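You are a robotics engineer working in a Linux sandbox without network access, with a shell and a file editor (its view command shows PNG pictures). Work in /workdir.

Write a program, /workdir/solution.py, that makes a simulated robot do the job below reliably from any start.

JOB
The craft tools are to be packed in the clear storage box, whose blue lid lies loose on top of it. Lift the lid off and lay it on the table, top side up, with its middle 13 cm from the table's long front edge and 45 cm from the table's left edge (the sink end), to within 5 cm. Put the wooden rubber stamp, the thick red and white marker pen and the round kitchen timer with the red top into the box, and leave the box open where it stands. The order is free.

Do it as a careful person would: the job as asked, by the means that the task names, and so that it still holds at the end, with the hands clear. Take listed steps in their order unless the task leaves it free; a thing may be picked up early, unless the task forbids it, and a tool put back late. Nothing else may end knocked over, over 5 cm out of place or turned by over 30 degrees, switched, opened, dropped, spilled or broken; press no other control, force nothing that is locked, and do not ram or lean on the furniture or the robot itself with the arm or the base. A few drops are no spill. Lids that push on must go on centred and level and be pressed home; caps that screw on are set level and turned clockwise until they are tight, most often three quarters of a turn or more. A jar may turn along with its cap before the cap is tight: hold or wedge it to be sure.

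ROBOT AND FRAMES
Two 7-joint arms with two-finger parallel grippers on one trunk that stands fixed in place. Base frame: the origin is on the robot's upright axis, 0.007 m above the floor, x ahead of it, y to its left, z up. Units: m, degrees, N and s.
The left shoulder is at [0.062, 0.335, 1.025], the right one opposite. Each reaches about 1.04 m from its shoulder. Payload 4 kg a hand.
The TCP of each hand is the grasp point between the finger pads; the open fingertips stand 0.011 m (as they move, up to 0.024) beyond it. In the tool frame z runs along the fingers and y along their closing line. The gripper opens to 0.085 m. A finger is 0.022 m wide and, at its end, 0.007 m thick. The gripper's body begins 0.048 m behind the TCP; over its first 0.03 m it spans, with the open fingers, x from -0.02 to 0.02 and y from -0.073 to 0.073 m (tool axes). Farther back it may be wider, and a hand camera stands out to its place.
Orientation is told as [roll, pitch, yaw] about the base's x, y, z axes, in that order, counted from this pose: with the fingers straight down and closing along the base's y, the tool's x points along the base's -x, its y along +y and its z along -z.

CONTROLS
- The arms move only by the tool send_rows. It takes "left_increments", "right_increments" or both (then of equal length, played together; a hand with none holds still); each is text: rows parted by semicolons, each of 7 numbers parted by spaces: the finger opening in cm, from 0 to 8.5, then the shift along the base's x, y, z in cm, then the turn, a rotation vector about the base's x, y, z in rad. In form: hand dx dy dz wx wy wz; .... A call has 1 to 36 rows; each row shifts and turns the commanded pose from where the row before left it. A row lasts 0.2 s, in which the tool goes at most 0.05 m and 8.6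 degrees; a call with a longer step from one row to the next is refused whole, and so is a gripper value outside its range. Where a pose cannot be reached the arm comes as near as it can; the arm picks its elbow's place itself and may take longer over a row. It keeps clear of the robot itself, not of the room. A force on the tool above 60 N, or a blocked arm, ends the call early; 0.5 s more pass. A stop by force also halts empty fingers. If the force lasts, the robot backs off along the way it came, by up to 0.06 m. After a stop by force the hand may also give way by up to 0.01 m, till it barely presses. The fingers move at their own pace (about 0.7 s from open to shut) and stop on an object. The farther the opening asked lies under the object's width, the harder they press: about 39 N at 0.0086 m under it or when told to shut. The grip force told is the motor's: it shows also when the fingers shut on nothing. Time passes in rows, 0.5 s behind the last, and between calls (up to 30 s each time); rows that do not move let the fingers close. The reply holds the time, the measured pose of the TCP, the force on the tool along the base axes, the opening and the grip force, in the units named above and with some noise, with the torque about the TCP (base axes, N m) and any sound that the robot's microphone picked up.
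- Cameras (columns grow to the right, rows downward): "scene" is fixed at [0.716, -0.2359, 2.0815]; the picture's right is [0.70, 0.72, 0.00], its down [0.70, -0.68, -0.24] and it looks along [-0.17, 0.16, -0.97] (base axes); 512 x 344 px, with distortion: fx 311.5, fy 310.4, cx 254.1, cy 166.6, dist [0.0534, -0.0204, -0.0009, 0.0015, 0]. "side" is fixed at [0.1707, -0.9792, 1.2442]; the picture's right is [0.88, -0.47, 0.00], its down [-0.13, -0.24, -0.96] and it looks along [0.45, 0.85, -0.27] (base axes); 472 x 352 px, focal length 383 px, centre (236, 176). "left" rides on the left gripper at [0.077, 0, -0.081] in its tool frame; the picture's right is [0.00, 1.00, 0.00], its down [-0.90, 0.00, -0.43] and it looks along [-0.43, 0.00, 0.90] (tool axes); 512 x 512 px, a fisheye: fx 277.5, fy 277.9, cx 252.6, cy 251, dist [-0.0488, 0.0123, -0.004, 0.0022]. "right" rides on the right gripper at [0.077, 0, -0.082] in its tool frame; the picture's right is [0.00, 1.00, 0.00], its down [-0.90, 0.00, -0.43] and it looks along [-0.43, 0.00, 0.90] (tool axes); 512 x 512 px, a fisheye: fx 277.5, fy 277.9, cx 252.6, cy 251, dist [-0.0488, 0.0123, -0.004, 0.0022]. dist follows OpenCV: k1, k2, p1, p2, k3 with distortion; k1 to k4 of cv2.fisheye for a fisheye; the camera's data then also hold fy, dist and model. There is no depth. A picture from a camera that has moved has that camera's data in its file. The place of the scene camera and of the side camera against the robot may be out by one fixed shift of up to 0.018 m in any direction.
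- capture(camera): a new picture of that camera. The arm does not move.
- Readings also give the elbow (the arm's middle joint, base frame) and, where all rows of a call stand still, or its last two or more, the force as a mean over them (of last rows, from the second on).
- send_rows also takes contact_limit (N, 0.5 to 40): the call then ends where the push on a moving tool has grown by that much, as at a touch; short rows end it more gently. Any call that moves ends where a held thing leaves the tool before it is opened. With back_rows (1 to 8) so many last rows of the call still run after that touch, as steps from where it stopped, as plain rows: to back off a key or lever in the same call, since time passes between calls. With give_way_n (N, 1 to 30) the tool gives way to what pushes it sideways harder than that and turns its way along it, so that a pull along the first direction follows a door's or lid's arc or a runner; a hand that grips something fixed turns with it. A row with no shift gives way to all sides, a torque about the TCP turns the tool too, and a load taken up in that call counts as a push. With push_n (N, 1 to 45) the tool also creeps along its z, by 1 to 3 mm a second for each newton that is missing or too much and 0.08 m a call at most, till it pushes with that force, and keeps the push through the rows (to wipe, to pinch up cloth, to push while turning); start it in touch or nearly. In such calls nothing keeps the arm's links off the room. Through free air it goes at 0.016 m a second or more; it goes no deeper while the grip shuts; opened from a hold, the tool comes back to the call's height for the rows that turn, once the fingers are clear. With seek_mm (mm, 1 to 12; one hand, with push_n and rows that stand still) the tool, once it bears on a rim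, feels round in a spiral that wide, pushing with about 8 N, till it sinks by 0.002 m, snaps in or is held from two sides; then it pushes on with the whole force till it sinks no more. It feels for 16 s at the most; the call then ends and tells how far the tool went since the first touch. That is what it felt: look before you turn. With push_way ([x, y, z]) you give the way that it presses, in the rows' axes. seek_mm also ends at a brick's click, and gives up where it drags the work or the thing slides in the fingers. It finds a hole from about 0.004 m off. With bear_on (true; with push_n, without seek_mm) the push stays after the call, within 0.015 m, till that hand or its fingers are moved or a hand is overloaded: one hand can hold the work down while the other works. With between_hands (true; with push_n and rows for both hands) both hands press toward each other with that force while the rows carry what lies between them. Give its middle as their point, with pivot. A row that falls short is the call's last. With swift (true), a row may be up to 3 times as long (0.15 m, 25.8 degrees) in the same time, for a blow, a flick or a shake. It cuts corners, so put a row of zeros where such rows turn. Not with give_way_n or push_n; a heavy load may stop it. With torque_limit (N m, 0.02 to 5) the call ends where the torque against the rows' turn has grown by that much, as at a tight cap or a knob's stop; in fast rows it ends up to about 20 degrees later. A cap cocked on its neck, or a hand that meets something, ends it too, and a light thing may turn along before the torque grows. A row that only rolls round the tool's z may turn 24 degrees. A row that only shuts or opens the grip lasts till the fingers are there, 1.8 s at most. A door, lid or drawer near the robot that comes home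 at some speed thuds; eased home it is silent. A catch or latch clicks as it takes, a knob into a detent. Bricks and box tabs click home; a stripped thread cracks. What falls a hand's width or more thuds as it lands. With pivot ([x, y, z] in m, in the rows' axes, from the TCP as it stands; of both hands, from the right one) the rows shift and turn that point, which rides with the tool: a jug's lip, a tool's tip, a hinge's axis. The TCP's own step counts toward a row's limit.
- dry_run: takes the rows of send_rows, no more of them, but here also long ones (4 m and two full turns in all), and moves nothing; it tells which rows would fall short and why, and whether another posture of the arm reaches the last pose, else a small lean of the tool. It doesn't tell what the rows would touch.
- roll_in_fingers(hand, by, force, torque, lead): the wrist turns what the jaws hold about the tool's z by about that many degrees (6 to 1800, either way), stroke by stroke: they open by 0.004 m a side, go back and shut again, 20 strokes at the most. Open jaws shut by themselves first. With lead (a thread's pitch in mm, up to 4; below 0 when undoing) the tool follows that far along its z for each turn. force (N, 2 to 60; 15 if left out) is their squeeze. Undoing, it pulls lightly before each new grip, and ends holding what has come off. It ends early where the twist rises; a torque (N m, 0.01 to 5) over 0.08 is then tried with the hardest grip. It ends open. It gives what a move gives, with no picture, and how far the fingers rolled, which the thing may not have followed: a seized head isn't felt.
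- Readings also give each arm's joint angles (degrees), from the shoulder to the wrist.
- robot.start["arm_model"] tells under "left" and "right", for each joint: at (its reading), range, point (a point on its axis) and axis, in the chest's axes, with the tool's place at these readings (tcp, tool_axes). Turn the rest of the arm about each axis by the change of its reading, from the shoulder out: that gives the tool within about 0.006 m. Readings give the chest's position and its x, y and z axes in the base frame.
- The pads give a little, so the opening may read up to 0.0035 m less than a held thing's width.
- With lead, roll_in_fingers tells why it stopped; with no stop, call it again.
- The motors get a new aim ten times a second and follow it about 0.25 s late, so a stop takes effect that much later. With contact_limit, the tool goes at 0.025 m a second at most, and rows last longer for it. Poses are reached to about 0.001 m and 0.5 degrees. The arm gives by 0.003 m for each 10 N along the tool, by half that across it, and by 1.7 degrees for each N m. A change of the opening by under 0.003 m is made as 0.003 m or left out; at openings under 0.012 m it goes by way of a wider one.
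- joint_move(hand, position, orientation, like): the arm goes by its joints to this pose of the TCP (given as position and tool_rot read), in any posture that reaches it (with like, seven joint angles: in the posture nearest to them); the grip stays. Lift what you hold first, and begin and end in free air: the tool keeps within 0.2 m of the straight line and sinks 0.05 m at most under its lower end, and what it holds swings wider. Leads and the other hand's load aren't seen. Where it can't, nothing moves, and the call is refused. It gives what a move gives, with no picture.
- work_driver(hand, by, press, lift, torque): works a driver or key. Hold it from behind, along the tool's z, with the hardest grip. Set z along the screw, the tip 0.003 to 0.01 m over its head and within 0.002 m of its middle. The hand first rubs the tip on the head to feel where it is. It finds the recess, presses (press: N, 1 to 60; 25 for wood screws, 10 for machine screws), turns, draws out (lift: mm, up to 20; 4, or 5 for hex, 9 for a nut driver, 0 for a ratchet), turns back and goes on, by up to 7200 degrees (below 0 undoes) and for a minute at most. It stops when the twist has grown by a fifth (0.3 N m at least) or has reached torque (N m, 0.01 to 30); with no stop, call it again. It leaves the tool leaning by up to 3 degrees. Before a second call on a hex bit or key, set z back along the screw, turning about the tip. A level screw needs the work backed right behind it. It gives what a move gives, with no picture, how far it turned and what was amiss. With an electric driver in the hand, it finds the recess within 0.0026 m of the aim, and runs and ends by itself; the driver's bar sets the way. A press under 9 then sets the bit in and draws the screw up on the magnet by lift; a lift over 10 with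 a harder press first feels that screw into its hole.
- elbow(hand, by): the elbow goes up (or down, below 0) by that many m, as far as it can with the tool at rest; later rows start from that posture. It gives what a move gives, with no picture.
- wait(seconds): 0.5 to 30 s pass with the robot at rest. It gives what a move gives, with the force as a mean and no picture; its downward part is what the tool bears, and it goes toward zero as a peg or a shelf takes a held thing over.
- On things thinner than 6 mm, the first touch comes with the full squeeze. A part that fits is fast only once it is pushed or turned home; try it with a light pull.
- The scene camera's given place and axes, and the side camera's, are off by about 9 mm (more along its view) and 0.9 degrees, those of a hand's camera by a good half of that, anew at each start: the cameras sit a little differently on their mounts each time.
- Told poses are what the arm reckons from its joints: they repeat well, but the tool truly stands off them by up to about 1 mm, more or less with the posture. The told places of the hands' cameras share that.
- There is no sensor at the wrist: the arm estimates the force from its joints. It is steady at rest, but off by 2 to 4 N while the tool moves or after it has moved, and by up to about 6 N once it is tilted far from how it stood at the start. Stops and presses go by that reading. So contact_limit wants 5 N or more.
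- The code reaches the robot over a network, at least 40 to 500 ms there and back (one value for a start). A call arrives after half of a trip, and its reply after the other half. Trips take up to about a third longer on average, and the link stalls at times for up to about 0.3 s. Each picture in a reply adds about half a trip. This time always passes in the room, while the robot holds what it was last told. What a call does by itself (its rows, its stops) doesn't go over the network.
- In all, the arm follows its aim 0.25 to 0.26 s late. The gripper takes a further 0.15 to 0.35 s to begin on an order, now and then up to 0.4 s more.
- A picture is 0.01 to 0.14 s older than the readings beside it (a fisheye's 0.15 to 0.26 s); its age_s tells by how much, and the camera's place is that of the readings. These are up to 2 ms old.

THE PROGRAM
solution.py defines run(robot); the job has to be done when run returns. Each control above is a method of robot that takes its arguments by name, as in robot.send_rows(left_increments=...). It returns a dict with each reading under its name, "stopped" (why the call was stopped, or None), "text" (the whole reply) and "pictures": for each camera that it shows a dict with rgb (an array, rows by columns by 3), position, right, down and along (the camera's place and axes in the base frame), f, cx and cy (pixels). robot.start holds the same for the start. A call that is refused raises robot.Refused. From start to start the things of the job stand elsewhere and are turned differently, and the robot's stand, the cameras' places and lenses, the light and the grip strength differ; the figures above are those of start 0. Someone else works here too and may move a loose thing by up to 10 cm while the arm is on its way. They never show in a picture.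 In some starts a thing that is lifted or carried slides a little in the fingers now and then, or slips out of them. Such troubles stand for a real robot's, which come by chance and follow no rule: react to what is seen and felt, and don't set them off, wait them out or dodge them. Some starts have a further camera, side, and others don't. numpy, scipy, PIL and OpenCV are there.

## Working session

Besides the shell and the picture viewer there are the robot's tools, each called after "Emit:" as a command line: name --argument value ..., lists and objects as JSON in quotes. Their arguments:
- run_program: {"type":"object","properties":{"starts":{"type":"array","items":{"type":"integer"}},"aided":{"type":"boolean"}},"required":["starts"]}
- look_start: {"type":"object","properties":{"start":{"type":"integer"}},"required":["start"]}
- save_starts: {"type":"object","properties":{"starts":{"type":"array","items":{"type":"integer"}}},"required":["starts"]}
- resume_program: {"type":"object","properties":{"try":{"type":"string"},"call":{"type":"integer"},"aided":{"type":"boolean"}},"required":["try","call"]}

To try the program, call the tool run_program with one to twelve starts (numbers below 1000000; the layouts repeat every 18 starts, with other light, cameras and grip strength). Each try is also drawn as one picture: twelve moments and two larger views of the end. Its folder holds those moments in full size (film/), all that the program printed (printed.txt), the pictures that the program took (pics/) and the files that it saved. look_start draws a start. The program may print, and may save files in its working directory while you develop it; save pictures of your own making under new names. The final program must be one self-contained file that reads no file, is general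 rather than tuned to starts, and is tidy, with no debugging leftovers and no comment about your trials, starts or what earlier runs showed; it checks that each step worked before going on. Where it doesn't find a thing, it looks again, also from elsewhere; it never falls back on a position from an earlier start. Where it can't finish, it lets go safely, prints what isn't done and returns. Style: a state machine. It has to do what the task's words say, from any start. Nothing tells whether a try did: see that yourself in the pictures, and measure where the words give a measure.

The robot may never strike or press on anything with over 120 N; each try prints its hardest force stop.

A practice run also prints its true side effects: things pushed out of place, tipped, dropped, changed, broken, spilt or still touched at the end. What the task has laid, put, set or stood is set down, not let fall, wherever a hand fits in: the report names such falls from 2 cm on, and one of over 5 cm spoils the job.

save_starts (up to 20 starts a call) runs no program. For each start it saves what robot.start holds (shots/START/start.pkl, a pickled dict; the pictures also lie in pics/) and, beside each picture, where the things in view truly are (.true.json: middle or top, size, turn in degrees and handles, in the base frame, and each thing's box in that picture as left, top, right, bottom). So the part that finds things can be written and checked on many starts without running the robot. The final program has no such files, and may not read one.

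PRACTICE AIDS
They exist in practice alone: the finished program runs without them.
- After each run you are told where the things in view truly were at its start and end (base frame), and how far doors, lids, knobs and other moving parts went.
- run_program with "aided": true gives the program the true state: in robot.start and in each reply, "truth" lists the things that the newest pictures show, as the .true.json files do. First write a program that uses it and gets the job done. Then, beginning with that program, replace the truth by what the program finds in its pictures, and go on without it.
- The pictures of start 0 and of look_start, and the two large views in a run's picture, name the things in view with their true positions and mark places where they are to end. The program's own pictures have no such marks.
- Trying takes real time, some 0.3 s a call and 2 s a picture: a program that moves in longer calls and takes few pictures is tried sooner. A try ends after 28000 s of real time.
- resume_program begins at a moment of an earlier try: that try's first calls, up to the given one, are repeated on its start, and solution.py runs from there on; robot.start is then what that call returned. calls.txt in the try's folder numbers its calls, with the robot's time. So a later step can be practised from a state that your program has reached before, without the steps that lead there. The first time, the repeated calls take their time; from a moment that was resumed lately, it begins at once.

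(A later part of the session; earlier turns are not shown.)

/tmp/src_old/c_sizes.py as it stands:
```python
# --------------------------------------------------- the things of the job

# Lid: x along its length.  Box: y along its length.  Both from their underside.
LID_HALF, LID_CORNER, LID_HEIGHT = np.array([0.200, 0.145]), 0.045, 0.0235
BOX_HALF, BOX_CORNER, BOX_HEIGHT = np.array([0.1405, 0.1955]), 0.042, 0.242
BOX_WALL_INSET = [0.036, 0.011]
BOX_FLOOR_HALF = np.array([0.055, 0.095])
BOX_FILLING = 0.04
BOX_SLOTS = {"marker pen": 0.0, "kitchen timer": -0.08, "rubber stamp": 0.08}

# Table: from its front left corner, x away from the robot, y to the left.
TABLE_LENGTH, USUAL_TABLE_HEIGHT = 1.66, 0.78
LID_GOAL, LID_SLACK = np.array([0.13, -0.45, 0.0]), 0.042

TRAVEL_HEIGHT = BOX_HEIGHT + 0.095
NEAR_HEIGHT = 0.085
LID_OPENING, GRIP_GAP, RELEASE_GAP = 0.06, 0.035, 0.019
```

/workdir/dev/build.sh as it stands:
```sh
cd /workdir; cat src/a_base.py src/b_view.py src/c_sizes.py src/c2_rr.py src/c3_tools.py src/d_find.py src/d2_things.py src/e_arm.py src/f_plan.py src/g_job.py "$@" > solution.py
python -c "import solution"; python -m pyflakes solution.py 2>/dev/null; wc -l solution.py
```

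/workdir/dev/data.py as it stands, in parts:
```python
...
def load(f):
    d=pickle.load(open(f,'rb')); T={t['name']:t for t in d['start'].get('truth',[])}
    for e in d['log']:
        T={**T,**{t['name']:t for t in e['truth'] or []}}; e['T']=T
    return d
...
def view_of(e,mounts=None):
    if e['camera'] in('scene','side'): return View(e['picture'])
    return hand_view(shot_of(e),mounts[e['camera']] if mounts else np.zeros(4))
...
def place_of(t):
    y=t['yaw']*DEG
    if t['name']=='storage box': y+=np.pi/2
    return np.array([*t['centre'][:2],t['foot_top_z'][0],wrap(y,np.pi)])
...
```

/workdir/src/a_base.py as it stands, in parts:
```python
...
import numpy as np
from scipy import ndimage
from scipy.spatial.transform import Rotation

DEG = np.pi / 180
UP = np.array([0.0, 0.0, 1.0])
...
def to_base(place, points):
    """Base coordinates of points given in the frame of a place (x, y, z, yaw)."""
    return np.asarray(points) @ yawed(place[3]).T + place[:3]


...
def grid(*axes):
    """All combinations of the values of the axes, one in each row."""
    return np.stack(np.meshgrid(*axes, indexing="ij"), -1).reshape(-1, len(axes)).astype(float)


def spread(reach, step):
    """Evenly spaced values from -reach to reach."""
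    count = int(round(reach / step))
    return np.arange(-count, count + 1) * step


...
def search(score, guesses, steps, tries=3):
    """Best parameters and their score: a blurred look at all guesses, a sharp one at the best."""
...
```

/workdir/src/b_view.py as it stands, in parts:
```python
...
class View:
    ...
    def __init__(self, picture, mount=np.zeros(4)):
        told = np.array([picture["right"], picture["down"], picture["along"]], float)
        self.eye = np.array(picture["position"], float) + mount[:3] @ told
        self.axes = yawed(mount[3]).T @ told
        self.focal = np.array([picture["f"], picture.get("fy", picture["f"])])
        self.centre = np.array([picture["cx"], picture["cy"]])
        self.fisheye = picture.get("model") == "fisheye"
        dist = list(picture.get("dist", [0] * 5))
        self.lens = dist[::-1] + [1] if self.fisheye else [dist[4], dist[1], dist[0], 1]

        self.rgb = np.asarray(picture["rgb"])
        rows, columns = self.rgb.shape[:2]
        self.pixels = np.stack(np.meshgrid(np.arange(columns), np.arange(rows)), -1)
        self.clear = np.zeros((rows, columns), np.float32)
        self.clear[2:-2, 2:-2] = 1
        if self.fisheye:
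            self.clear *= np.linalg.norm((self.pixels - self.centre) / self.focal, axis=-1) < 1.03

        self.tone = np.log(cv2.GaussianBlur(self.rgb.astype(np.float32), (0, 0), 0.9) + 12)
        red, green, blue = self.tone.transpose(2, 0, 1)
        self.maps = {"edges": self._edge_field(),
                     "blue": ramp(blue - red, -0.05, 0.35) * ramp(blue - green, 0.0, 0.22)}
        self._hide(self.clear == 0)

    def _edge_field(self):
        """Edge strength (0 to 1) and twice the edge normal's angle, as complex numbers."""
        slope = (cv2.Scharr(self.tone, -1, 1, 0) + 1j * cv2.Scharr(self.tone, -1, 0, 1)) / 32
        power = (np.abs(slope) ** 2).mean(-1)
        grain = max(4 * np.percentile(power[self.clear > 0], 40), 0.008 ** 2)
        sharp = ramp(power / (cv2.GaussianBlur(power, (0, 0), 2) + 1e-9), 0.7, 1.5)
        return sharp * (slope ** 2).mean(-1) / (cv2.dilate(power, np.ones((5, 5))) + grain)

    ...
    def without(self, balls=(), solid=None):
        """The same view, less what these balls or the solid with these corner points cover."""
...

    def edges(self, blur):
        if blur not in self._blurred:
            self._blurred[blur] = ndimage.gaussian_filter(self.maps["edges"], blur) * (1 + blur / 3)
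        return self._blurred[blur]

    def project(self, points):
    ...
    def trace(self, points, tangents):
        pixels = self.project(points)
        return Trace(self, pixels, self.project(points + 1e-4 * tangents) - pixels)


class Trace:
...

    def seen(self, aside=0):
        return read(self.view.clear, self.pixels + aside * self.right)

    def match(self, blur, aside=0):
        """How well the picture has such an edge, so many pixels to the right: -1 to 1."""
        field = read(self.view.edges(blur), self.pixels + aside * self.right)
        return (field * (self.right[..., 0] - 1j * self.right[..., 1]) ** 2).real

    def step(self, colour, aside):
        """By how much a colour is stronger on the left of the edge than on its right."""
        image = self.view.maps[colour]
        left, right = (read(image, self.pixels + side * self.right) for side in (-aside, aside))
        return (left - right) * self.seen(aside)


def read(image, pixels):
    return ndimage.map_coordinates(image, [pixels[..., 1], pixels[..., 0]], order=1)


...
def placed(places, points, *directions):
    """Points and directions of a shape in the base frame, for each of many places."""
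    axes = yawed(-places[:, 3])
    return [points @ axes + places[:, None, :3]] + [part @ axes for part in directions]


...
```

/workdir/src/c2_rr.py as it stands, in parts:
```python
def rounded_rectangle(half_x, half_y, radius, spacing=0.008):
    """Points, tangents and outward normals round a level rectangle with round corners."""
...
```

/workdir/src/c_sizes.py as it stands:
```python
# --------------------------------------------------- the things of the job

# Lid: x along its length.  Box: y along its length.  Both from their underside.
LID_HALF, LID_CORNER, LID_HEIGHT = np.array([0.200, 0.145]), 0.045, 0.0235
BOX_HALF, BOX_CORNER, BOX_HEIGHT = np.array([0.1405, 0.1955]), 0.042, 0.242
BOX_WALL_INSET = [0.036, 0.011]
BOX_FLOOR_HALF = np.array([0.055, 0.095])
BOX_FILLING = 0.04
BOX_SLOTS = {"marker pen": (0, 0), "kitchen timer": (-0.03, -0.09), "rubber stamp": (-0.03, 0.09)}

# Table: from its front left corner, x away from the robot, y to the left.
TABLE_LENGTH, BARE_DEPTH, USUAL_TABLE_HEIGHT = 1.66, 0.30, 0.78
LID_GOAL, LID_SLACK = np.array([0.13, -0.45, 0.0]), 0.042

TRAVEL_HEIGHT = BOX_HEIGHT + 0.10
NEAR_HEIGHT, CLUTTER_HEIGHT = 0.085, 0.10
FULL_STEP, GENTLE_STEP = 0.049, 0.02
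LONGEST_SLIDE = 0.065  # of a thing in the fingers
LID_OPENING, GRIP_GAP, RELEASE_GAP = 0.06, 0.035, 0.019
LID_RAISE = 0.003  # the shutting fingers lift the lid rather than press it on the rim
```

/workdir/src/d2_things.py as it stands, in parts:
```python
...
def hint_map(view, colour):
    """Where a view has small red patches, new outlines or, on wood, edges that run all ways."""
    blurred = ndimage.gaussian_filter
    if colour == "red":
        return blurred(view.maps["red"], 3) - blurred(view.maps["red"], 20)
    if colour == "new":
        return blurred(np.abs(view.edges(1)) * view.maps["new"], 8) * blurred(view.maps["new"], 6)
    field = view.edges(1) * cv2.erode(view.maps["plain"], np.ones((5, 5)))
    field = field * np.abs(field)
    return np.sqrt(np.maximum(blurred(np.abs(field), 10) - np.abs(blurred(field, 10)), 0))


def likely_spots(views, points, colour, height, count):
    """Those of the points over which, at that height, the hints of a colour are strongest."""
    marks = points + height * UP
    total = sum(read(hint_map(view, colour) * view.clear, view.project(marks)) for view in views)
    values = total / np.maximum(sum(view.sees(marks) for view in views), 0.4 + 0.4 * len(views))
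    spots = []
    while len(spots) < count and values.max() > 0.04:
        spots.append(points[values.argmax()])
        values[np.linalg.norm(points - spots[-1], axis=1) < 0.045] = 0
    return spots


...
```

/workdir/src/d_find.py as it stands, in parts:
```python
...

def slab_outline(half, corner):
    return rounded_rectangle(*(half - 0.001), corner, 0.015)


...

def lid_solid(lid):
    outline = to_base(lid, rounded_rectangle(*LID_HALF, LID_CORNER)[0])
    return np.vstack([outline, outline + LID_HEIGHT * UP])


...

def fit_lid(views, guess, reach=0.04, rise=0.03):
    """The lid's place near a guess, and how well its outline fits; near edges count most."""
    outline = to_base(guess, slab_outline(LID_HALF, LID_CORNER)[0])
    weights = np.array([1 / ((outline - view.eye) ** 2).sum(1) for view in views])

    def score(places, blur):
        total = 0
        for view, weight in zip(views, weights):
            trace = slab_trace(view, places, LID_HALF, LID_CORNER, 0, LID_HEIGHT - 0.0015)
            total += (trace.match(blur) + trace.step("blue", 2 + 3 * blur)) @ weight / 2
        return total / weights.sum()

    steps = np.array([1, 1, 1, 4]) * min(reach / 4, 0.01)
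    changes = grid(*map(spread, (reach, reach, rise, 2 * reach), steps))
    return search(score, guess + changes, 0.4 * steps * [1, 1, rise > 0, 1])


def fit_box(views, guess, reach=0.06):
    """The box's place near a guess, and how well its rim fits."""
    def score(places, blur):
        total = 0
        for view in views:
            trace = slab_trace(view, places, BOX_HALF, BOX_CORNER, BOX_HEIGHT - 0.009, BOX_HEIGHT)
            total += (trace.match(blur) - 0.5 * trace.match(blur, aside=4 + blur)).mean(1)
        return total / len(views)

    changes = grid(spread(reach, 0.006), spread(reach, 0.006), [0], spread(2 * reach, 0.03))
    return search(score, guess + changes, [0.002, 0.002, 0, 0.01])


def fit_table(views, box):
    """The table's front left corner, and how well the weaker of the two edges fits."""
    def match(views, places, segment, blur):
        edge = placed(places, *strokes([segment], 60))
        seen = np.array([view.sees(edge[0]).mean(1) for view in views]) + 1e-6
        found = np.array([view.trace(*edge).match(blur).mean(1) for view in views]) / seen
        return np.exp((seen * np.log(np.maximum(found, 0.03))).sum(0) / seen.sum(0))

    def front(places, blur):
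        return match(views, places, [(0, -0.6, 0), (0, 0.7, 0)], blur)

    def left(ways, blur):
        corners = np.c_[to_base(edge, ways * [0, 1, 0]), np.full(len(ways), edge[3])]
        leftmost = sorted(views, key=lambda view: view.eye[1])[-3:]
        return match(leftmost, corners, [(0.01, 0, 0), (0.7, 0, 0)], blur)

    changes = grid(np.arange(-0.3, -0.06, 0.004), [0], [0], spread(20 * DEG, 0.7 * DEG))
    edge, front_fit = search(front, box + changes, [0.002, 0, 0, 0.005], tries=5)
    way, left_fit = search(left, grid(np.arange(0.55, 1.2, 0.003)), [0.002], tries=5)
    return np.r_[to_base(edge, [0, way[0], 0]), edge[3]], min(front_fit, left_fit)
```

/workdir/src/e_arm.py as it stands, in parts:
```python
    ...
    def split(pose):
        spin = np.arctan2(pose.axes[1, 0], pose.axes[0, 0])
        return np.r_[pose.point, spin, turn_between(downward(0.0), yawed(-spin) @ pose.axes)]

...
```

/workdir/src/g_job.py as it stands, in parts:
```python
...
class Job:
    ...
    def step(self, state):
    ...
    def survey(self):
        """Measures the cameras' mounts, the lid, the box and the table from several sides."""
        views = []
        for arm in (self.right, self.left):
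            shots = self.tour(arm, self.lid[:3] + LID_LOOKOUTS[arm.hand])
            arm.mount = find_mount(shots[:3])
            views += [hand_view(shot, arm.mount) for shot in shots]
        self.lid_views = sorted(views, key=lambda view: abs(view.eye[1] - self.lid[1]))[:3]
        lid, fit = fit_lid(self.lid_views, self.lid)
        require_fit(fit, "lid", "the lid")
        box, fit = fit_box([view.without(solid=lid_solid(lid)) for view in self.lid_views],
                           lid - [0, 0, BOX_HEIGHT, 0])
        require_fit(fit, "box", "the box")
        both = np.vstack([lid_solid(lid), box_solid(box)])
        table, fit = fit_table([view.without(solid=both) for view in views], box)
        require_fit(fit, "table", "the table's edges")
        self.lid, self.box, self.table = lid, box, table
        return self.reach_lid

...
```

View /tmp/m.png

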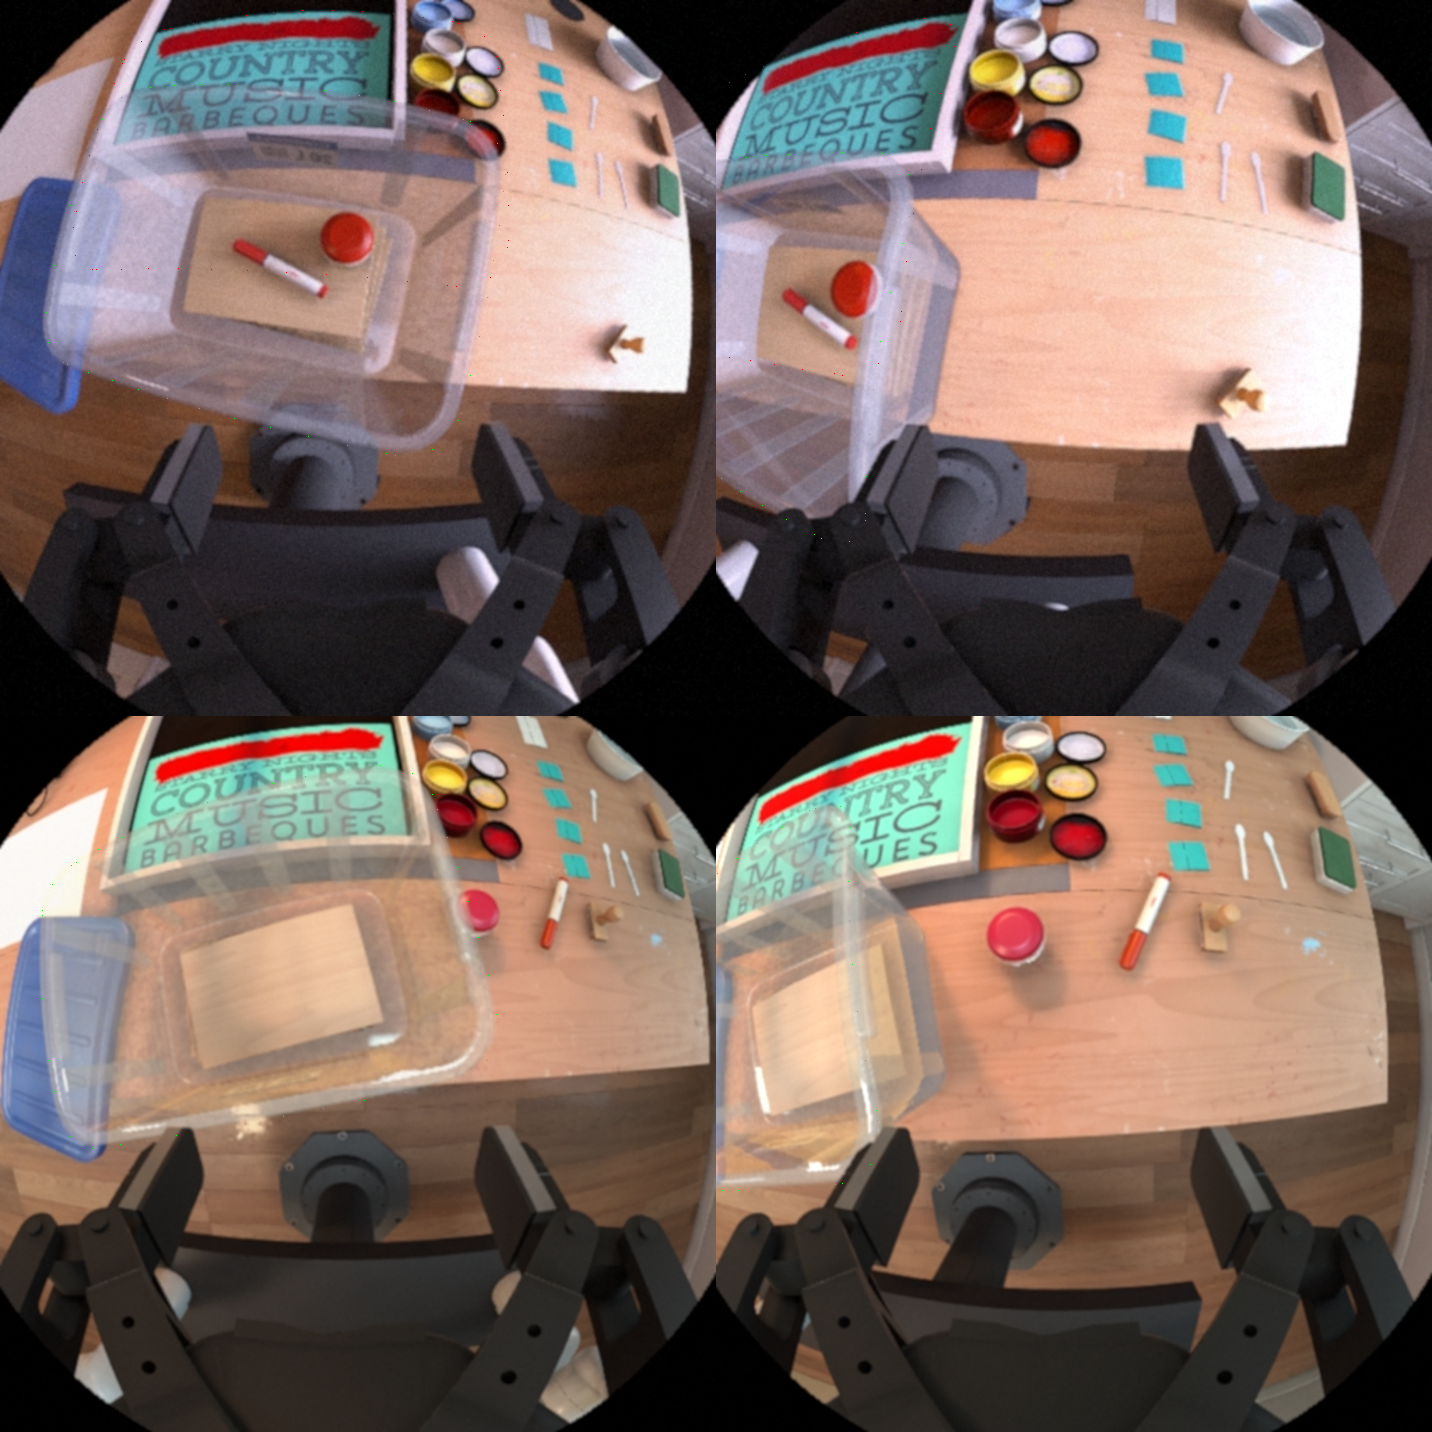

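```bash
cd /workdir && cat > dev/mk_boxdata.py <<'E'
exec(open('dev/data.py').read())
out=[]; seen=set()
for f in sorted(glob.glob('runs/02[2-9]_*/log.pkl'))[::-1]:
    s=f.split('start')[1].split('/')[0]
    if s in seen or f.startswith('runs/025_start4'): continue
    seen.add(s); d=load(f); es=[e for e in d['log'] if e['tag']=='find_tools']; box=place_of(es[0]['T']['storage box']); 
    sv=[e for e in d['log'] if e['tag']=='survey'][:6]; lid=place_of(sv[0]['T']['box lid'])
    sv=sorted(sv,key=lambda e:abs(e['picture']['position'][1]-lid[1]))[:3]
    pack=lambda es:[(e['picture'],e['read'],e['camera']) for e in es]
    out.append(dict(s=s,box=box,z=d['box'][2],lid=lid,mounts=d['mounts'],table=d['table'],survey=pack(sv),first=pack(es[:2]),last=pack(es[6:8])))
pickle.dump(out,open('/tmp/boxdata.pkl','wb')); print(len(out))
E
python dev/mk_boxdata.py
cat > dev/t_box6.py <<'E'
exec(open('dev/data.py').read())
D=pickle.load(open('/tmp/boxdata.pkl','rb'))
V=lambda d,k:[view_of(dict(picture=p,read=r,camera=c),d['mounts']) for p,r,c in d[k]]
ins=np.arange(-0.012,0.06,0.002); hs=np.r_[np.arange(0,0.03,0.004),np.arange(0.214,0.255,0.004)]
A=np.zeros((2,2,len(hs),len(ins))); n=0
for d in D:
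    for j,v in enumerate(V(d,'first')):
        dark=v.tone.min(-1)
        for a,h in enumerate(hs):
            for b,i in enumerate(ins):
                p,t,_=rounded_rectangle(*(BOX_HALF-i),max(BOX_CORNER-i,0.02)); p,t=placed(d['box'][None],p+h*UP,t); tr=v.trace(p,t); w=tr.seen(3)
                A[j,0,a,b]+=(tr.match(0)*w).sum()/w.sum()
                g=read(dark,tr.pixels-1.5*tr.right)-read(dark,tr.pixels+1.5*tr.right)
                A[j,1,a,b]+=(np.tanh(g/0.04)*w).sum()/w.sum()
A/=len(D)
for j in range(2):
  for k in range(2):
    print('view',j,['match','haze'][k]); print('   ',' '.join('%3d'%round(1000*i) for i in ins))
    for a,h in enumerate(hs):
        if a in(0,1,3,10,12,13,14,15,16): print('%3d'%round(1000*h),' '.join('%3d'%round(100*x) for x in A[j,k,a]))
E
python dev/t_box6.py
```

```text
39
view 0 match
    -12 -10  -8  -6  -4  -2   0   2   4   6   8  10  12  14  16  18  20  22  24  26  28  30  32  34  36  38  40  42  44  46  48  50  52  54  56  58
  0   1   0   0   1   1   1   1   1   1   2   3   4   4   4   5   6   7  10  14  20  22  22  20  15   9   6   5   5   6   7   8   9  10  11  11  10
  4   1   1   0   1   1   1   1   1   1   1   2   3   4   5   6   6   6   8  11  17  22  22  21  18  12   7   5   5   5   6   7   9  10  11  11  10
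 12   2   1   1   1   1   1   1   1   1   0   1   2   2   4   5   7   6   6   6  11  17  21  20  19  17  13   8   6   5   5   6   8   9  11  11  11
222   6   7   9  14  17  15   9   6   7  11  16  13   6   3   3   3   2   2   3   3   3   4   3   4   4   4   5   5   4   5   4   4   5   7   7   7
230   9   8   7   9  16  20  15   8   6   7  12  19  16   6   2   2   2   3   4   4   3   3   3   4   4   4   4   4   4   5   5   3   5   5   5   7
234   6   8   9   9  12  20  19  11   7   6   9  16  20  11   5   3   1   1   2   3   4   4   3   4   4   4   4   4   3   4   5   4   4   5   4   5
238   1   3   6   8  11  18  23  16   8   7   8  11  19  16   8   5   3   2   1   2   2   4   4   4   4   4   4   4   4   4   5   4   5   5   5   5
242   1   0   0   2   6  12  25  24  13   9   7   9  16  18  10   6   6   5   2   2   2   2   2   4   5   5   4   4   3   4   4   4   4   6   5   5
246   2   1   0   0   0   2  14  27  21  12   9   9  13  19  14   7   5   6   5   4   2   1   1   2   4   5   5   5   4   4   4   3   4   5   5   5
view 0 haze
    -12 -10  -8  -6  -4  -2   0   2   4   6   8  10  12  14  16  18  20  22  24  26  28  30  32  34  36  38  40  42  44  46  48  50  52  54  56  58
  0  -2  -2  -4  -5  -5  -4  -3  -3  -4  -6  -8  -9 -11 -11  -8  -1   8  21  32  37  32  17   1 -12 -21 -24 -27 -26 -25 -22 -19 -17 -15 -12 -10  -7
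  4  -2  -2  -2  -4  -4  -4  -3  -2  -3  -5  -7 -10 -11 -13 -12  -6   4  19  34  43  43  29   7 -11 -24 -29 -30 -29 -26 -23 -20 -17 -15 -13 -12  -8
 12  -2  -1   0  -2  -3  -3  -3  -2  -2  -4  -6  -9 -12 -14 -15 -14  -8   5  25  45  56  54  35   6 -19 -35 -40 -38 -33 -27 -23 -20 -17 -15 -14 -11
222  50  54  57  53  40  32  24  11 -12 -36 -54 -56 -42 -22  -8  -5  -2   1   4   4   2   0   1   0  -2  -1   0   1   4   3   0   0   4   8  11  13
230  36  42  54  70  78  69  51  34  17  -3 -29 -51 -57 -44 -22  -9  -4   0   0   0  -1   0   1   0  -1   2   3   1   0  -2  -3  -3  -1   3   7   9
234  26  32  40  56  73  82  76  59  37  13 -15 -41 -53 -49 -31 -15  -7  -1   1   0  -2  -2  -1   0  -1   1   3   2   1  -2  -5  -6  -3   1   4   8
238  14  21  29  39  58  75  80  76  65  42   8 -28 -47 -49 -36 -20 -11  -5   1   3   0  -2  -3  -3  -3   0   2   2   3   0  -4  -7  -7  -2   2   4
242   5   9  16  24  41  62  75  77  72  64  45   3 -36 -48 -40 -25 -14  -7   0   4   3   1  -2  -2  -4  -3   1   2   2   2  -2  -5  -7  -6  -2   2
246   2   2   4  10  21  42  63  73  71  65  61  37  -5 -34 -41 -27 -16 -11  -5   3   6   4   3   0  -2  -4  -2   0  -1   0  -2  -3  -7  -6  -5  -2
view 1 match
    -12 -10  -8  -6  -4  -2   0   2   4   6   8  10  12  14  16  18  20  22  24  26  28  30  32  34  36  38  40  42  44  46  48  50  52  54  56  58
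  0   0   0   0  -1  -1  -1  -1  -1  -1   0   0   1   2   3   3   3   4   7  11  15  16  16  14   8   5   3   4   4   4   4   3   3   2   2   4   7
  4  -1  -1  -1  -1  -1   0   0  -1  -1  -1   0   0   1   2   2   2   2   4   9  16  19  17  13   9   6   4   3   4   5   5   4   4   3   4   6   8
 12  -1  -1  -1  -1  -1  -1  -1   0   0  -1   0   1   1   1   2   2   2   3   6  10  14  14  10   8   8   7   7   6   6   6   5   5   7   9  10   7
222   5   8   6   5   5   5   7  10  10  10  11   7   7   9  11  11   9   6  10  14  11   4   3   3   4   4   4   3   3   3   2   2   2   2   3   3
230   4   3   5   8   9  10  10   9   8   8  10  13  16  12   6   7  12  12   6   2   2   2   2   2   2   4   3   4   3   2   3   2   2   1   3   2
234   1   2   5   9  13  10  10   9   6   9  12  13  14   9  10  13  11   4   2   2   1   1   2   2   2   3   3   4   3   4   2   3   1   2   1   2
238   2   3   5   8  11  14  11   8  11  11  12  11   7  14  18   9   2   2   1   1   2   1   1   1   2   3   3   3   4   3   2   2   2   2   1   1
242   4   5   7   6   7   9  13  15  12  12   8   7  15  16   7   5   2   1   1   1   1   2   1   2   1   2   3   3   2   3   3   2   2   2   1   0
246   5   7   6   6   5   6  10  19  17   7   8  15  12   6   3   2   3   2   1   1   1   2   2   1   1   1   3   2   2   2   2   2   2   3   2   1
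view 1 haze
    -12 -10  -8  -6  -4  -2   0   2   4   6   8  10  12  14  16  18  20  22  24  26  28  30  32  34  36  38  40  42  44  46  48  50  52  54  56  58
  0   3   1   1   0  -1  -1  -2  -2  -2  -3  -3  -2  -1   1   3   7  13  22  28  30  24  11   3  -3  -5  -8 -10 -10  -9  -8  -6  -4  -2   4  13  22
  4   4   3   2   1   0  -1  -2  -1  -2  -4  -5  -5  -4  -2   2   6  13  23  33  38  37  25  10  -4 -12 -16 -16 -15 -12  -9  -7  -4  -2   4  12  20
 12   5   5   4   3   2   1   0  -1  -2  -3  -5  -7  -9  -8  -4   2  10  20  32  44  51  49  34   9 -11 -22 -23 -21 -18 -14 -10  -4   2   7   8   7
222  42  46  46  41  32  22  11   5  -2 -13 -17  -7   2  -5 -22 -36 -39 -40 -40 -40 -37 -25  -9  -1  -2  -2   0   2   3   5   4   2   3   6   9   7
230  27  38  49  60  67  67  54  27   3  -6 -13 -38 -59 -57 -45 -40 -39 -35 -27 -17 -11  -8  -6  -5  -2  -1  -3  -3   0   1   2   3   6   6   5   8
234  21  30  46  58  68  68  58  52  37  -1 -35 -55 -64 -64 -58 -48 -38 -23  -9  -5  -5  -9  -8  -5  -4  -2  -1  -2  -2  -1   1   3   4   8   5   7
238  19  28  37  50  56  57  65  68  47   5 -41 -58 -60 -66 -68 -52 -28 -11  -5  -4  -3  -8 -10  -8  -4  -3  -1   0  -1  -3   0   3   3   4   7   7
242  24  29  32  29  33  52  66  55  31   8 -10 -39 -60 -62 -54 -36 -22 -14 -10  -8  -5  -8  -9  -8  -6  -2  -1  -1   1   0  -2   0   3   3   3   7
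246  24  28  22  17  27  38  34  24  17  15   3 -15 -37 -43 -30 -25 -24 -20 -16 -13 -11  -8  -8  -7  -7  -5  -1   2   1   2   1  -2  -1   4   3   3
```

```bash
cd /workdir && python - <<'E'
p='src/b_view.py'; s=open(p).read()
s=s.replace('''        self.maps = {"edges": self._edge_field(),
''','''        paling = slope_of(self.tone.min(-1))
        self.maps = {"edges": self._edge_field(),
                     "paling": paling / np.hypot(np.abs(paling), 0.012),
''')
s=s.replace('''        slope = (cv2.Scharr(self.tone, -1, 1, 0) + 1j * cv2.Scharr(self.tone, -1, 0, 1)) / 32
''','''        slope = slope_of(self.tone)
''')
s=s.replace('''    def edges(self, blur):
        if blur not in self._blurred:
            self._blurred[blur] = ndimage.gaussian_filter(self.maps["edges"], blur) * (1 + blur / 3)
        return self._blurred[blur]
''','''    def blurred(self, name, blur):
        if (name, blur) not in self._blurred:
            self._blurred[name, blur] = gaussian_filter(self.maps[name], blur) * (1 + blur / 3)
        return self._blurred[name, blur]
''')
s=s.replace('''    def seen(self, aside=0):
        return read(self.view.clear, self.pixels + aside * self.right)

    def match(self, blur, aside=0):
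        """How well the picture has such an edge, so many pixels to the right: -1 to 1."""
        field = read(self.view.edges(blur), self.pixels + aside * self.right)
        return (field * (self.right[..., 0] - 1j * self.right[..., 1]) ** 2).real
''','''    def seen(self, aside=0):
        return read(self.view.clear, self.pixels + aside * self.right)

    def match(self, blur):
        """How well the picture has such an edge: -1 to 1."""
        field = read(self.view.blurred("edges", blur), self.pixels)
        return (field * (self.right @ [1, -1j]) ** 2).real

    def paling(self, blur):
        """How clearly the picture is paler on the left of the edge than on its right: -1 to 1."""
        field = read(self.view.blurred("paling", blur), self.pixels)
        return -(field * (self.right @ [1, -1j])).real
''')
s=s.replace('''def read(image, pixels):
    return ndimage.map_coordinates(''','''def slope_of(image):
    """The gradient of an image, as complex numbers."""
    return (cv2.Scharr(image, -1, 1, 0) + 1j * cv2.Scharr(image, -1, 0, 1)) / 32


def read(image, pixels):
    return map_coordinates(''')
open(p,'w').write(s)
p='src/a_base.py'; s=open(p).read()
s=s.replace("from scipy import ndimage\n","from scipy.ndimage import gaussian_filter, map_coordinates\n"); open(p,'w').write(s)
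p='src/d2_things.py'; s=open(p).read()
old=s[s.index('    blurred = ndimage.gaussian_filter'):s.index('def likely_spots')]
s=s.replace(old,'''    smooth, edges, patches = gaussian_filter, view.blurred("edges", 1), view.maps[colour]
    if colour == "red":
        return smooth(patches, 3) - smooth(patches, 20)
    if colour == "new":
        return smooth(np.abs(edges) * patches, 8) * smooth(patches, 6)
    field = edges * cv2.erode(patches, np.ones((5, 5)))
    field = field * np.abs(field)
    return np.sqrt(np.maximum(smooth(np.abs(field), 10) - np.abs(smooth(field, 10)), 0))


'''); open(p,'w').write(s)
p='src/d_find.py'; s=open(p).read()
old=s[s.index('def fit_box'):s.index('def fit_table')]
s=s.replace(old,'''def fit_box(views, guess, reach=0.11):
    """The box's place near a guess, and how well the milky bands of its rim and foot fit."""
    points, tangents = [], []
    for height, *insets in BOX_BANDS:
        for inset, way in zip(insets, (1, -1)):
            line = rounded_rectangle(*(BOX_HALF - inset), max(BOX_CORNER - inset, 0.02), 0.03)
            points.append(line[0] + height * UP)
            tangents.append(line[1] * way)

    def score(places, blur):
        bands = placed(places, np.vstack(points), np.vstack(tangents))
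        traces = [view.trace(*bands) for view in views]
        seen = np.mean([trace.seen() for trace in traces], (0, 2))
        return np.mean([trace.paling(blur) for trace in traces], (0, 2)) / np.maximum(seen, 0.3)

    changes = grid(spread(reach, 0.008), spread(reach, 0.008), [0], spread(2 * reach, 0.04))
    return search(score, guess + changes, [0.003, 0.003, 0, 0.015], tries=5)


''')
open(p,'w').write(s)
p='src/c_sizes.py'; s=open(p).read()
s=s.replace("BOX_WALL_INSET = [0.036, 0.011]\n","BOX_WALL_INSET = [0.036, 0.011]\nBOX_BANDS = [(0.235, 0.0, 0.013), (0.012, 0.029, 0.040)]  # height, outer and inner inset\n"); open(p,'w').write(s)
E
grep -n "ndimage\|\.edges(" src/*.py
cat > dev/t_box7.py <<'E'
exec(open('dev/data.py').read())
D=pickle.load(open('/tmp/boxdata.pkl','rb')); rng=np.random.default_rng(0)
V=lambda d,k:[view_of(dict(picture=p,read=r,camera=c),d['mounts']) for p,r,c in d[k]]
_climb=climb; got=[]
def climb(sc,st,steps,h=4):
    r=_climb(sc,st,steps,h)
    if h: got.append(r)
    return r
for d in D[int(sys.argv[1])::2]:
    o=[]
    for k in('survey','first','last'):
        vs=V(d,k); true=np.r_[d['box'][:2],d['z'],d['box'][3]]
        if k=='survey': vs=[v.without(solid=lid_solid(d['lid'])) for v in vs]; true[2]+=rng.uniform(-.005,.005)
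        got.clear(); t=time.time(); b,fit=fit_box(vs,true+np.r_[rng.uniform(-.08,.08,2),0,rng.uniform(-.15,.15)])
        false=max([f for p,f in got if np.hypot(*(p-true)[:2])>0.008 or abs(p[3]-true[3])>0.04],default=0)
        o.append('%s %.2f (%.2f) %3.0f %3.0f %4.1f'%(k[0],fit,false,*(1000*(b-true)[:2]),(b-true)[3]/DEG))
    print('%5s'%d['s'],' | '.join(o),'%.1fs'%(time.time()-t),flush=True)
E
(python dev/t_box7.py 0 > /tmp/o0 & python dev/t_box7.py 1 > /tmp/o1; wait; cat /tmp/o0 /tmp/o1 | sort -n)
```

```text
src/a_base.py:14:from scipy.ndimage import gaussian_filter, map_coordinates
    0 s 0.52 (0.32)   5  -3 -0.0 | f 0.56 (0.34)   5  -3 -0.2 | l 0.58 (0.31)   4  -3 -0.2 1.4s
    1 s 0.57 (0.35)   1  -1  0.1 | f 0.60 (0.37)   0  -2 -0.1 | l 0.61 (0.35)   1  -2 -0.5 1.4s
    2 s 0.49 (0.35)   2   2 -0.5 | f 0.53 (0.26)   0   6  0.1 | l 0.53 (0.29)   1   6  0.2 1.2s
    3 s 0.69 (0.44)  -1   0  0.9 | f 0.66 (0.37)   1  -2  0.1 | l 0.64 (0.37)   1  -2 -0.2 1.5s
    5 s 0.50 (0.36)  -2   2  1.6 | f 0.61 (0.37)   2   5 -0.0 | l 0.59 (0.35)   1   5  0.2 1.6s
    6 s 0.57 (0.34)  -1  -1  0.0 | f 0.62 (0.38)  -3  -2  0.3 | l 0.58 (0.37)  -3  -2  1.2 1.2s
    7 s 0.35 (0.35) -20  -8 -0.2 | f 0.38 (0.38)   6   7 -1.0 | l 0.45 (0.35)   4   7 -0.6 1.4s
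   11 s 0.55 (0.43)  -1  -2  1.0 | f 0.53 (0.34)   0   2 -0.2 | l 0.54 (0.32)   1   1 -0.2 1.3s
   12 s 0.46 (0.29)   0  -2 -0.0 | f 0.52 (0.34)   1  -4  0.3 | l 0.54 (0.32)   1  -5  0.5 1.2s
   13 s 0.38 (0.34)   1  -0  0.2 | f 0.56 (0.33)   1   0 -0.5 | l 0.56 (0.35)   2   0 -0.4 1.3s
   15 s 0.48 (0.34)   2   1 -0.5 | f 0.58 (0.37)   1  -0  0.3 | l 0.59 (0.37)   1  -2  0.5 1.5s
   17 s 0.41 (0.31)   1  -1 -1.1 | f 0.49 (0.32)  -3   4 -1.1 | l 0.50 (0.33)  -2   2 -1.2 1.3s
   24 s 0.61 (0.34)   0  -1  0.4 | f 0.60 (0.34)  -0  -2  0.6 | l 0.59 (0.36)  -1  -2  0.6 1.4s
   28 s 0.41 (0.36)   0  -3 -0.9 | f 0.62 (0.37)  -1   0  0.4 | l 0.62 (0.37)  -1  -0  0.5 1.4s
   30 s 0.48 (0.37)  -0   2 -0.9 | f 0.55 (0.34)  -1   2 -0.0 | l 0.55 (0.36)  -1   2  0.4 1.5s
   36 s 0.53 (0.35)   3   1 -0.4 | f 0.59 (0.36)  -0  -1  0.4 | l 0.61 (0.36)  -1  -2 -0.4 1.3s
   37 s 0.47 (0.28)  -0  -1  0.1 | f 0.58 (0.34)   2   3 -0.3 | l 0.59 (0.34)   2   4 -0.7 1.3s
   38 s 0.24 (0.24)   9  -4 -2.7 | f 0.46 (0.25)   4   3 -0.7 | l 0.45 (0.27)   5   3 -0.8 1.4s
   39 s 0.38 (0.30)   1  -1 -0.2 | f 0.57 (0.37)  -0   4 -1.0 | l 0.57 (0.33)  -0   4 -1.1 1.3s
   40 s 0.54 (0.26)  -1   0  0.5 | f 0.51 (0.29)   0   4 -0.8 | l 0.52 (0.29)   1   6 -0.7 1.5s
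   41 s 0.59 (0.38)  -1  -0 -0.4 | f 0.58 (0.34)  -1  -1 -0.2 | l 0.59 (0.33)  -1  -1  0.5 1.4s
   42 s 0.54 (0.32)   1   1 -0.7 | f 0.53 (0.33)  -2   6 -0.3 | l 0.48 (0.31)  -1   5 -1.3 1.4s
   43 s 0.39 (0.34)   2   1  0.7 | f 0.52 (0.35)   3   4 -0.3 | l 0.54 (0.37)   2   5 -0.1 1.3s
   44 s 0.45 (0.29)  -1   1  1.2 | f 0.56 (0.35)  -0   2  1.2 | l 0.56 (0.35)  -1  -0  0.7 1.3s
   45 s 0.46 (0.33)   3   1  0.7 | f 0.54 (0.34)   2   2  0.4 | l 0.56 (0.36)   2   1  0.4 1.4s
   50 s 0.51 (0.26)   3  -0  0.3 | f 0.54 (0.32)   3  -1 -0.7 | l 0.55 (0.31)   3  -1 -0.5 1.3s
  123 s 0.50 (0.37)   3  -2 -0.1 | f 0.48 (0.33)   2   4 -1.0 | l 0.49 (0.30)   3   4 -0.9 1.5s
 1800 s 0.57 (0.42)   1   0  0.3 | f 0.55 (0.35)  -1  -4  0.5 | l 0.56 (0.36)  -1  -4  0.1 1.3s
 1801 s 0.58 (0.38)  -4   0  0.6 | f 0.61 (0.33)  -0   5 -0.7 | l 0.60 (0.35)  -0   5 -0.9 1.2s
 1802 s 0.59 (0.42)   1   1 -0.5 | f 0.56 (0.31)   3   4 -0.4 | l 0.55 (0.31)   3   4 -0.8 1.4s
 1803 s 0.62 (0.44)  -3   0  0.8 | f 0.59 (0.37)   0  -2 -0.1 | l 0.60 (0.39)   1  -3 -0.2 1.5s
 1804 s 0.45 (0.31)  -5   2  1.2 | f 0.54 (0.31)   0   5 -0.2 | l 0.56 (0.31)   1   5 -0.7 1.3s
 1805 s 0.59 (0.35)   2   1  1.2 | f 0.62 (0.34)   1   2  0.4 | l 0.64 (0.36)   1   2  0.8 1.5s
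 1806 s 0.51 (0.31)   2  -1  0.1 | f 0.58 (0.36)   0   5  0.1 | l 0.58 (0.36)   0   4 -0.4 1.3s
 1807 s 0.50 (0.37)   1  -2 -0.2 | f 0.55 (0.33)  -1   4 -0.3 | l 0.57 (0.32)  -1   3 -0.3 1.4s
 1808 s 0.24 (0.24)  18 -12 -3.6 | f 0.49 (0.34)   1   7  0.0 | l 0.50 (0.38)   1   6 -0.0 1.4s
 1809 s 0.43 (0.34)   3  -5 -2.0 | f 0.53 (0.36)  -3   0  0.4 | l 0.52 (0.36)  -4   4 -0.1 1.6s
 1810 s 0.62 (0.33)   1   1  0.0 | f 0.63 (0.34)   1   2 -0.1 | l 0.65 (0.37)   1   3 -0.1 1.0s
 1811 s 0.46 (0.35)   0  -1  0.5 | f 0.46 (0.28)   2   2 -0.1 | l 0.42 (0.25)   2   3 -0.3 1.1s
```

```bash
cd /workdir && cat > dev/t_box8.py <<'E'
exec(open('dev/data.py').read())
D=pickle.load(open('/tmp/boxdata.pkl','rb')); rng=np.random.default_rng(0)
V=lambda d,k:[view_of(dict(picture=p,read=r,camera=c),d['mounts']) for p,r,c in d[k]]
_climb=climb; got=[]
def climb(sc,st,steps,h=4):
    r=_climb(sc,st,steps,h)
    if h: got.append(r)
    return r
def fit_box2(views, guess, reach, W, m, b0):
    points, tangents, ws = [], [], []; W=iter(W)
    for height, *insets in BOX_BANDS:
        for inset, way in zip(insets, (1, -1)):
            line = rounded_rectangle(*(BOX_HALF - inset), max(BOX_CORNER - inset, 0.02), 0.025)
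            points.append(line[0] + height * UP); tangents.append(line[1] * way); ws.append(np.full(len(line[0]),next(W)))
    ws=np.concatenate(ws); ws=ws/ws.sum()
    def score(places, blur):
        bands = placed(places, np.vstack(points), np.vstack(tangents)); blur=max(blur,b0)
        traces = [view.trace(*bands) for view in views]
        seen = np.mean([trace.seen() for trace in traces], 0)@ws
        return np.mean([trace.paling(blur)+(m*trace.match(blur) if m else 0) for trace in traces], 0)@ws / np.maximum(seen, 0.3)
    changes = grid(spread(reach, 0.008), spread(reach, 0.008), [0], spread(2 * reach, 0.04))
    return search(score, guess + changes, [0.003, 0.003, 0, 0.015], tries=5)
R=[]
VAR=[([1,1,1,1],0,0),([2,1,1,.5],0,0),([3,1,1,.5],0,0),([2,1,1,.5],1,0),([2,1,1,.5],0,1.5),([2,1,0,0],0,0)]
for d in D[int(sys.argv[1])::2]:
    r=[]
    for k in('survey','last'):
        vs=V(d,k); true=np.r_[d['box'][:2],d['z'],d['box'][3]]; guess=true+np.r_[rng.uniform(-.04,.04,2),0,rng.uniform(-.1,.1)]
        if k=='survey':
            lid=fit_lid(vs,d['lid'])[0]; vs=[v.without(solid=lid_solid(lid)) for v in vs]; guess=lid-[0,0,BOX_HEIGHT,0]
        for var in VAR:
            got.clear(); b,fit=fit_box2(vs,guess,0.06,*var)
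            false=max([f for p,f in got if np.hypot(*(p-b)[:2])>0.008 or abs(p[3]-b[3])>0.04],default=0)
            r.append([1000*np.hypot(*(b-true)[:2]),abs(b-true)[3]/DEG,fit,false/fit])
    R.append((d['s'],r))
pickle.dump(R,open('/tmp/r%s.pkl'%sys.argv[1],'wb'))
E
(python dev/t_box8.py 0 & python dev/t_box8.py 1; wait); python - <<'E'
import pickle,numpy as np
R=pickle.load(open('/tmp/r0.pkl','rb'))+pickle.load(open('/tmp/r1.pkl','rb')); S=[s for s,_ in R]; A=np.array([r for _,r in R])
for i in range(A.shape[1]):
    a=A[:,i]; o=np.argsort(-a[:,0])[:3]; print(i,'err mean %.1f'%a[:,0].mean(),[(S[j],round(a[j,0])) for j in o],'yaw max %.1f'%a[:,1].max(),'fit min %.2f'%a[:,2].min(),'ratio',np.sort(a[:,3])[-3:].round(2),'%.2f'%a[:,3].mean())
E
```

```text
0 err mean 3.1 [('7', 25), ('38', 10), ('1808', 7)] yaw max 2.1 fit min 0.24 ratio [0.91 0.95 0.96] 0.71
1 err mean 2.2 [('38', 10), ('45', 5), ('1809', 5)] yaw max 2.4 fit min 0.30 ratio [0.82 0.96 0.99] 0.54
2 err mean 3.3 [('38', 54), ('45', 5), ('1809', 5)] yaw max 3.9 fit min 0.32 ratio [0.85 0.89 0.98] 0.59
3 err mean 1.8 [('0', 5), ('45', 4), ('123', 4)] yaw max 1.4 fit min 0.47 ratio [0.78 0.84 0.9 ] 0.49
4 err mean 1.8 [('45', 5), ('0', 4), ('123', 4)] yaw max 1.2 fit min 0.37 ratio [0.86 0.91 0.98] 0.53
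5 err mean 2.1 [('38', 9), ('45', 5), ('123', 5)] yaw max 2.0 fit min 0.41 ratio [0.88 0.89 0.91] 0.63
6 err mean 3.6 [('7', 8), ('2', 6), ('1809', 6)] yaw max 1.3 fit min 0.43 ratio [0.72 0.74 0.78] 0.62
7 err mean 3.7 [('2', 6), ('1808', 6), ('0', 6)] yaw max 1.4 fit min 0.47 ratio [0.71 0.74 0.82] 0.63
8 err mean 3.6 [('2', 6), ('0', 6), ('1802', 5)] yaw max 1.4 fit min 0.51 ratio [0.74 0.75 0.81] 0.64
9 err mean 3.3 [('2', 7), ('1801', 5), ('5', 5)] yaw max 0.7 fit min 0.61 ratio [0.73 0.74 0.75] 0.63
10 err mean 3.1 [('2', 6), ('1802', 6), ('42', 5)] yaw max 0.8 fit min 0.57 ratio [0.71 0.72 0.8 ] 0.61
11 err mean 3.3 [('2', 6), ('1802', 5), ('1809', 5)] yaw max 1.2 fit min 0.62 ratio [0.74 0.77 0.78] 0.65
```

```bash
cd /workdir && python - <<'E'
p='src/d_find.py'; s=open(p).read()
old=s[s.index('def fit_box'):s.index('def fit_table')]
s=s.replace(old,'''def box_lines():
    """Points, tangents (the paler side on their left) and weights of the lines on the box."""
    lines = []
    for height, inset, paling in BOX_LINES:
        corner = max(BOX_CORNER - inset, 0.02)
        points, tangents, _ = rounded_rectangle(*(BOX_HALF - inset), corner, 0.025)
        lines.append((points + height * UP, tangents * paling, np.full(len(points), abs(paling))))
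    return map(np.concatenate, zip(*lines))


def fit_box(views, guess, reach):
    """The box's place near a guess, and how well the milky bands of its rim and foot fit."""
    points, tangents, weights = box_lines()

    def score(places, blur):
        traces = [view.trace(*placed(places, points, tangents)) for view in views]
        values = [(trace.paling(max(blur, 1.5)) + trace.match(blur), trace.seen())
                  for trace in traces]
        fit, seen = np.mean(values, 0) @ weights / weights.sum()
        return fit / np.maximum(seen, 0.3) / 2

    changes = grid(spread(reach, 0.008), spread(reach, 0.008), [0], spread(2 * reach, 0.04))
    return search(score, guess + changes, [0.003, 0.003, 0, 0.015], tries=5)


''')
old=s[s.index('def slab_outline'):s.index('def lid_solid')]
s=s.replace(old,'')
old=s[s.index('def fit_lid'):s.index('    steps = np.array([1, 1, 1, 4])')]
s=s.replace(old,'''def fit_lid(views, guess, reach=0.04, rise=0.03):
    """The lid's place near a guess, and how well its outline fits; near edges count most."""
    outline = rounded_rectangle(*(LID_HALF - 0.001), LID_CORNER, 0.015)
    weights = np.array([1 / ((to_base(guess, outline[0]) - view.eye) ** 2).sum(1) for view in views])

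    def score(places, blur):
        points, tangents, normals = placed(places, *outline)
        total = 0
        for view, weight in zip(views, weights):
            facing = ((view.eye - points) * normals).sum(-1, keepdims=True) > 0
            trace = view.trace(points + np.where(facing, 0, LID_HEIGHT - 0.0015) * UP, tangents)
            total += (trace.match(blur) + trace.step("blue", 2 + 3 * blur)) @ weight / 2
        return total / weights.sum()

''')
open(p,'w').write(s)
p='src/c_sizes.py'; s=open(p).read()
s=s.replace("BOX_BANDS = [(0.235, 0.0, 0.013), (0.012, 0.029, 0.040)]  # height, outer and inner inset\n","")
s=s.replace('''"rubber stamp": (-0.03, 0.09)}
''','''"rubber stamp": (-0.03, 0.09)}

# Lines round the clear box: height, inset, and how much paler it looks within than without.
BOX_LINES = [(0.235, 0, 2), (0.235, 0.013, -1), (0.012, 0.029, 1), (0.012, 0.040, -0.5)]
'''); open(p,'w').write(s)
p='src/g_job.py'; s=open(p).read()
s=s.replace("lid - [0, 0, BOX_HEIGHT, 0])","lid - [0, 0, BOX_HEIGHT, 0], 0.12)"); open(p,'w').write(s)
E
cat > dev/t_box7.py <<'E'
exec(open('dev/data.py').read())
D=pickle.load(open('/tmp/boxdata.pkl','rb')); rng=np.random.default_rng(0)
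V=lambda d,k:[view_of(dict(picture=p,read=r,camera=c),d['mounts']) for p,r,c in d[k]]
_climb=climb; got=[]
def climb(sc,st,steps,h=4):
    r=_climb(sc,st,steps,h)
    if h: got.append(r)
    return r
R=[]
for d in D[int(sys.argv[1])::2]:
    r=[]
    for k in('survey','first','last'):
        vs=V(d,k); true=np.r_[d['box'][:2],d['z'],d['box'][3]]; guess=true+np.r_[rng.uniform(-.08,.08,2),0,rng.uniform(-.15,.15)]
        if k=='survey':
            lid=fit_lid(vs,d['lid'])[0]; vs=[v.without(solid=lid_solid(lid)) for v in vs]; guess=lid-[0,0,BOX_HEIGHT,0]
        got.clear(); t=time.time(); b,fit=fit_box(vs,guess,0.12)
        false=max([f for p,f in got if np.hypot(*(p-b)[:2])>0.008 or abs(p[3]-b[3])>0.04],default=0)
        r.append([1000*np.hypot(*(b-true)[:2]),abs(b-true)[3]/DEG,fit,false/fit,time.time()-t])
    R.append((d['s'],r))
pickle.dump(R,open('/tmp/r%s.pkl'%sys.argv[1],'wb'))
E
cat > dev/sum.py <<'E'
import pickle,numpy as np
R=pickle.load(open('/tmp/r0.pkl','rb'))+pickle.load(open('/tmp/r1.pkl','rb')); S=[s for s,_ in R]; A=np.array([r for _,r in R])
for i in range(A.shape[1]):
    a=A[:,i]; o=np.argsort(-a[:,0])[:3]; print(i,'err mean %.1f'%a[:,0].mean(),[(S[j],round(a[j,0])) for j in o],'yaw max %.1f'%a[:,1].max(),'fit min %.2f'%a[:,2].min(),'ratio',np.sort(a[:,3])[-4:].round(2),'%.2f'%a[:,3].mean(),a[:,4:].mean(0))
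E
(python dev/t_box7.py 0 & python dev/t_box7.py 1; wait); python dev/sum.py
```

```text
0 err mean 1.9 [('50', 4), ('15', 4), ('123', 4)] yaw max 1.3 fit min 0.28 ratio [0.73 0.76 0.82 0.89] 0.48 [3.33576387]
1 err mean 3.2 [('2', 6), ('42', 6), ('1808', 6)] yaw max 0.8 fit min 0.33 ratio [0.68 0.68 0.68 0.69] 0.61 [2.20249383]
2 err mean 3.0 [('2', 7), ('42', 6), ('1801', 5)] yaw max 0.7 fit min 0.37 ratio [0.67 0.67 0.68 0.71] 0.60 [2.17166177]
```

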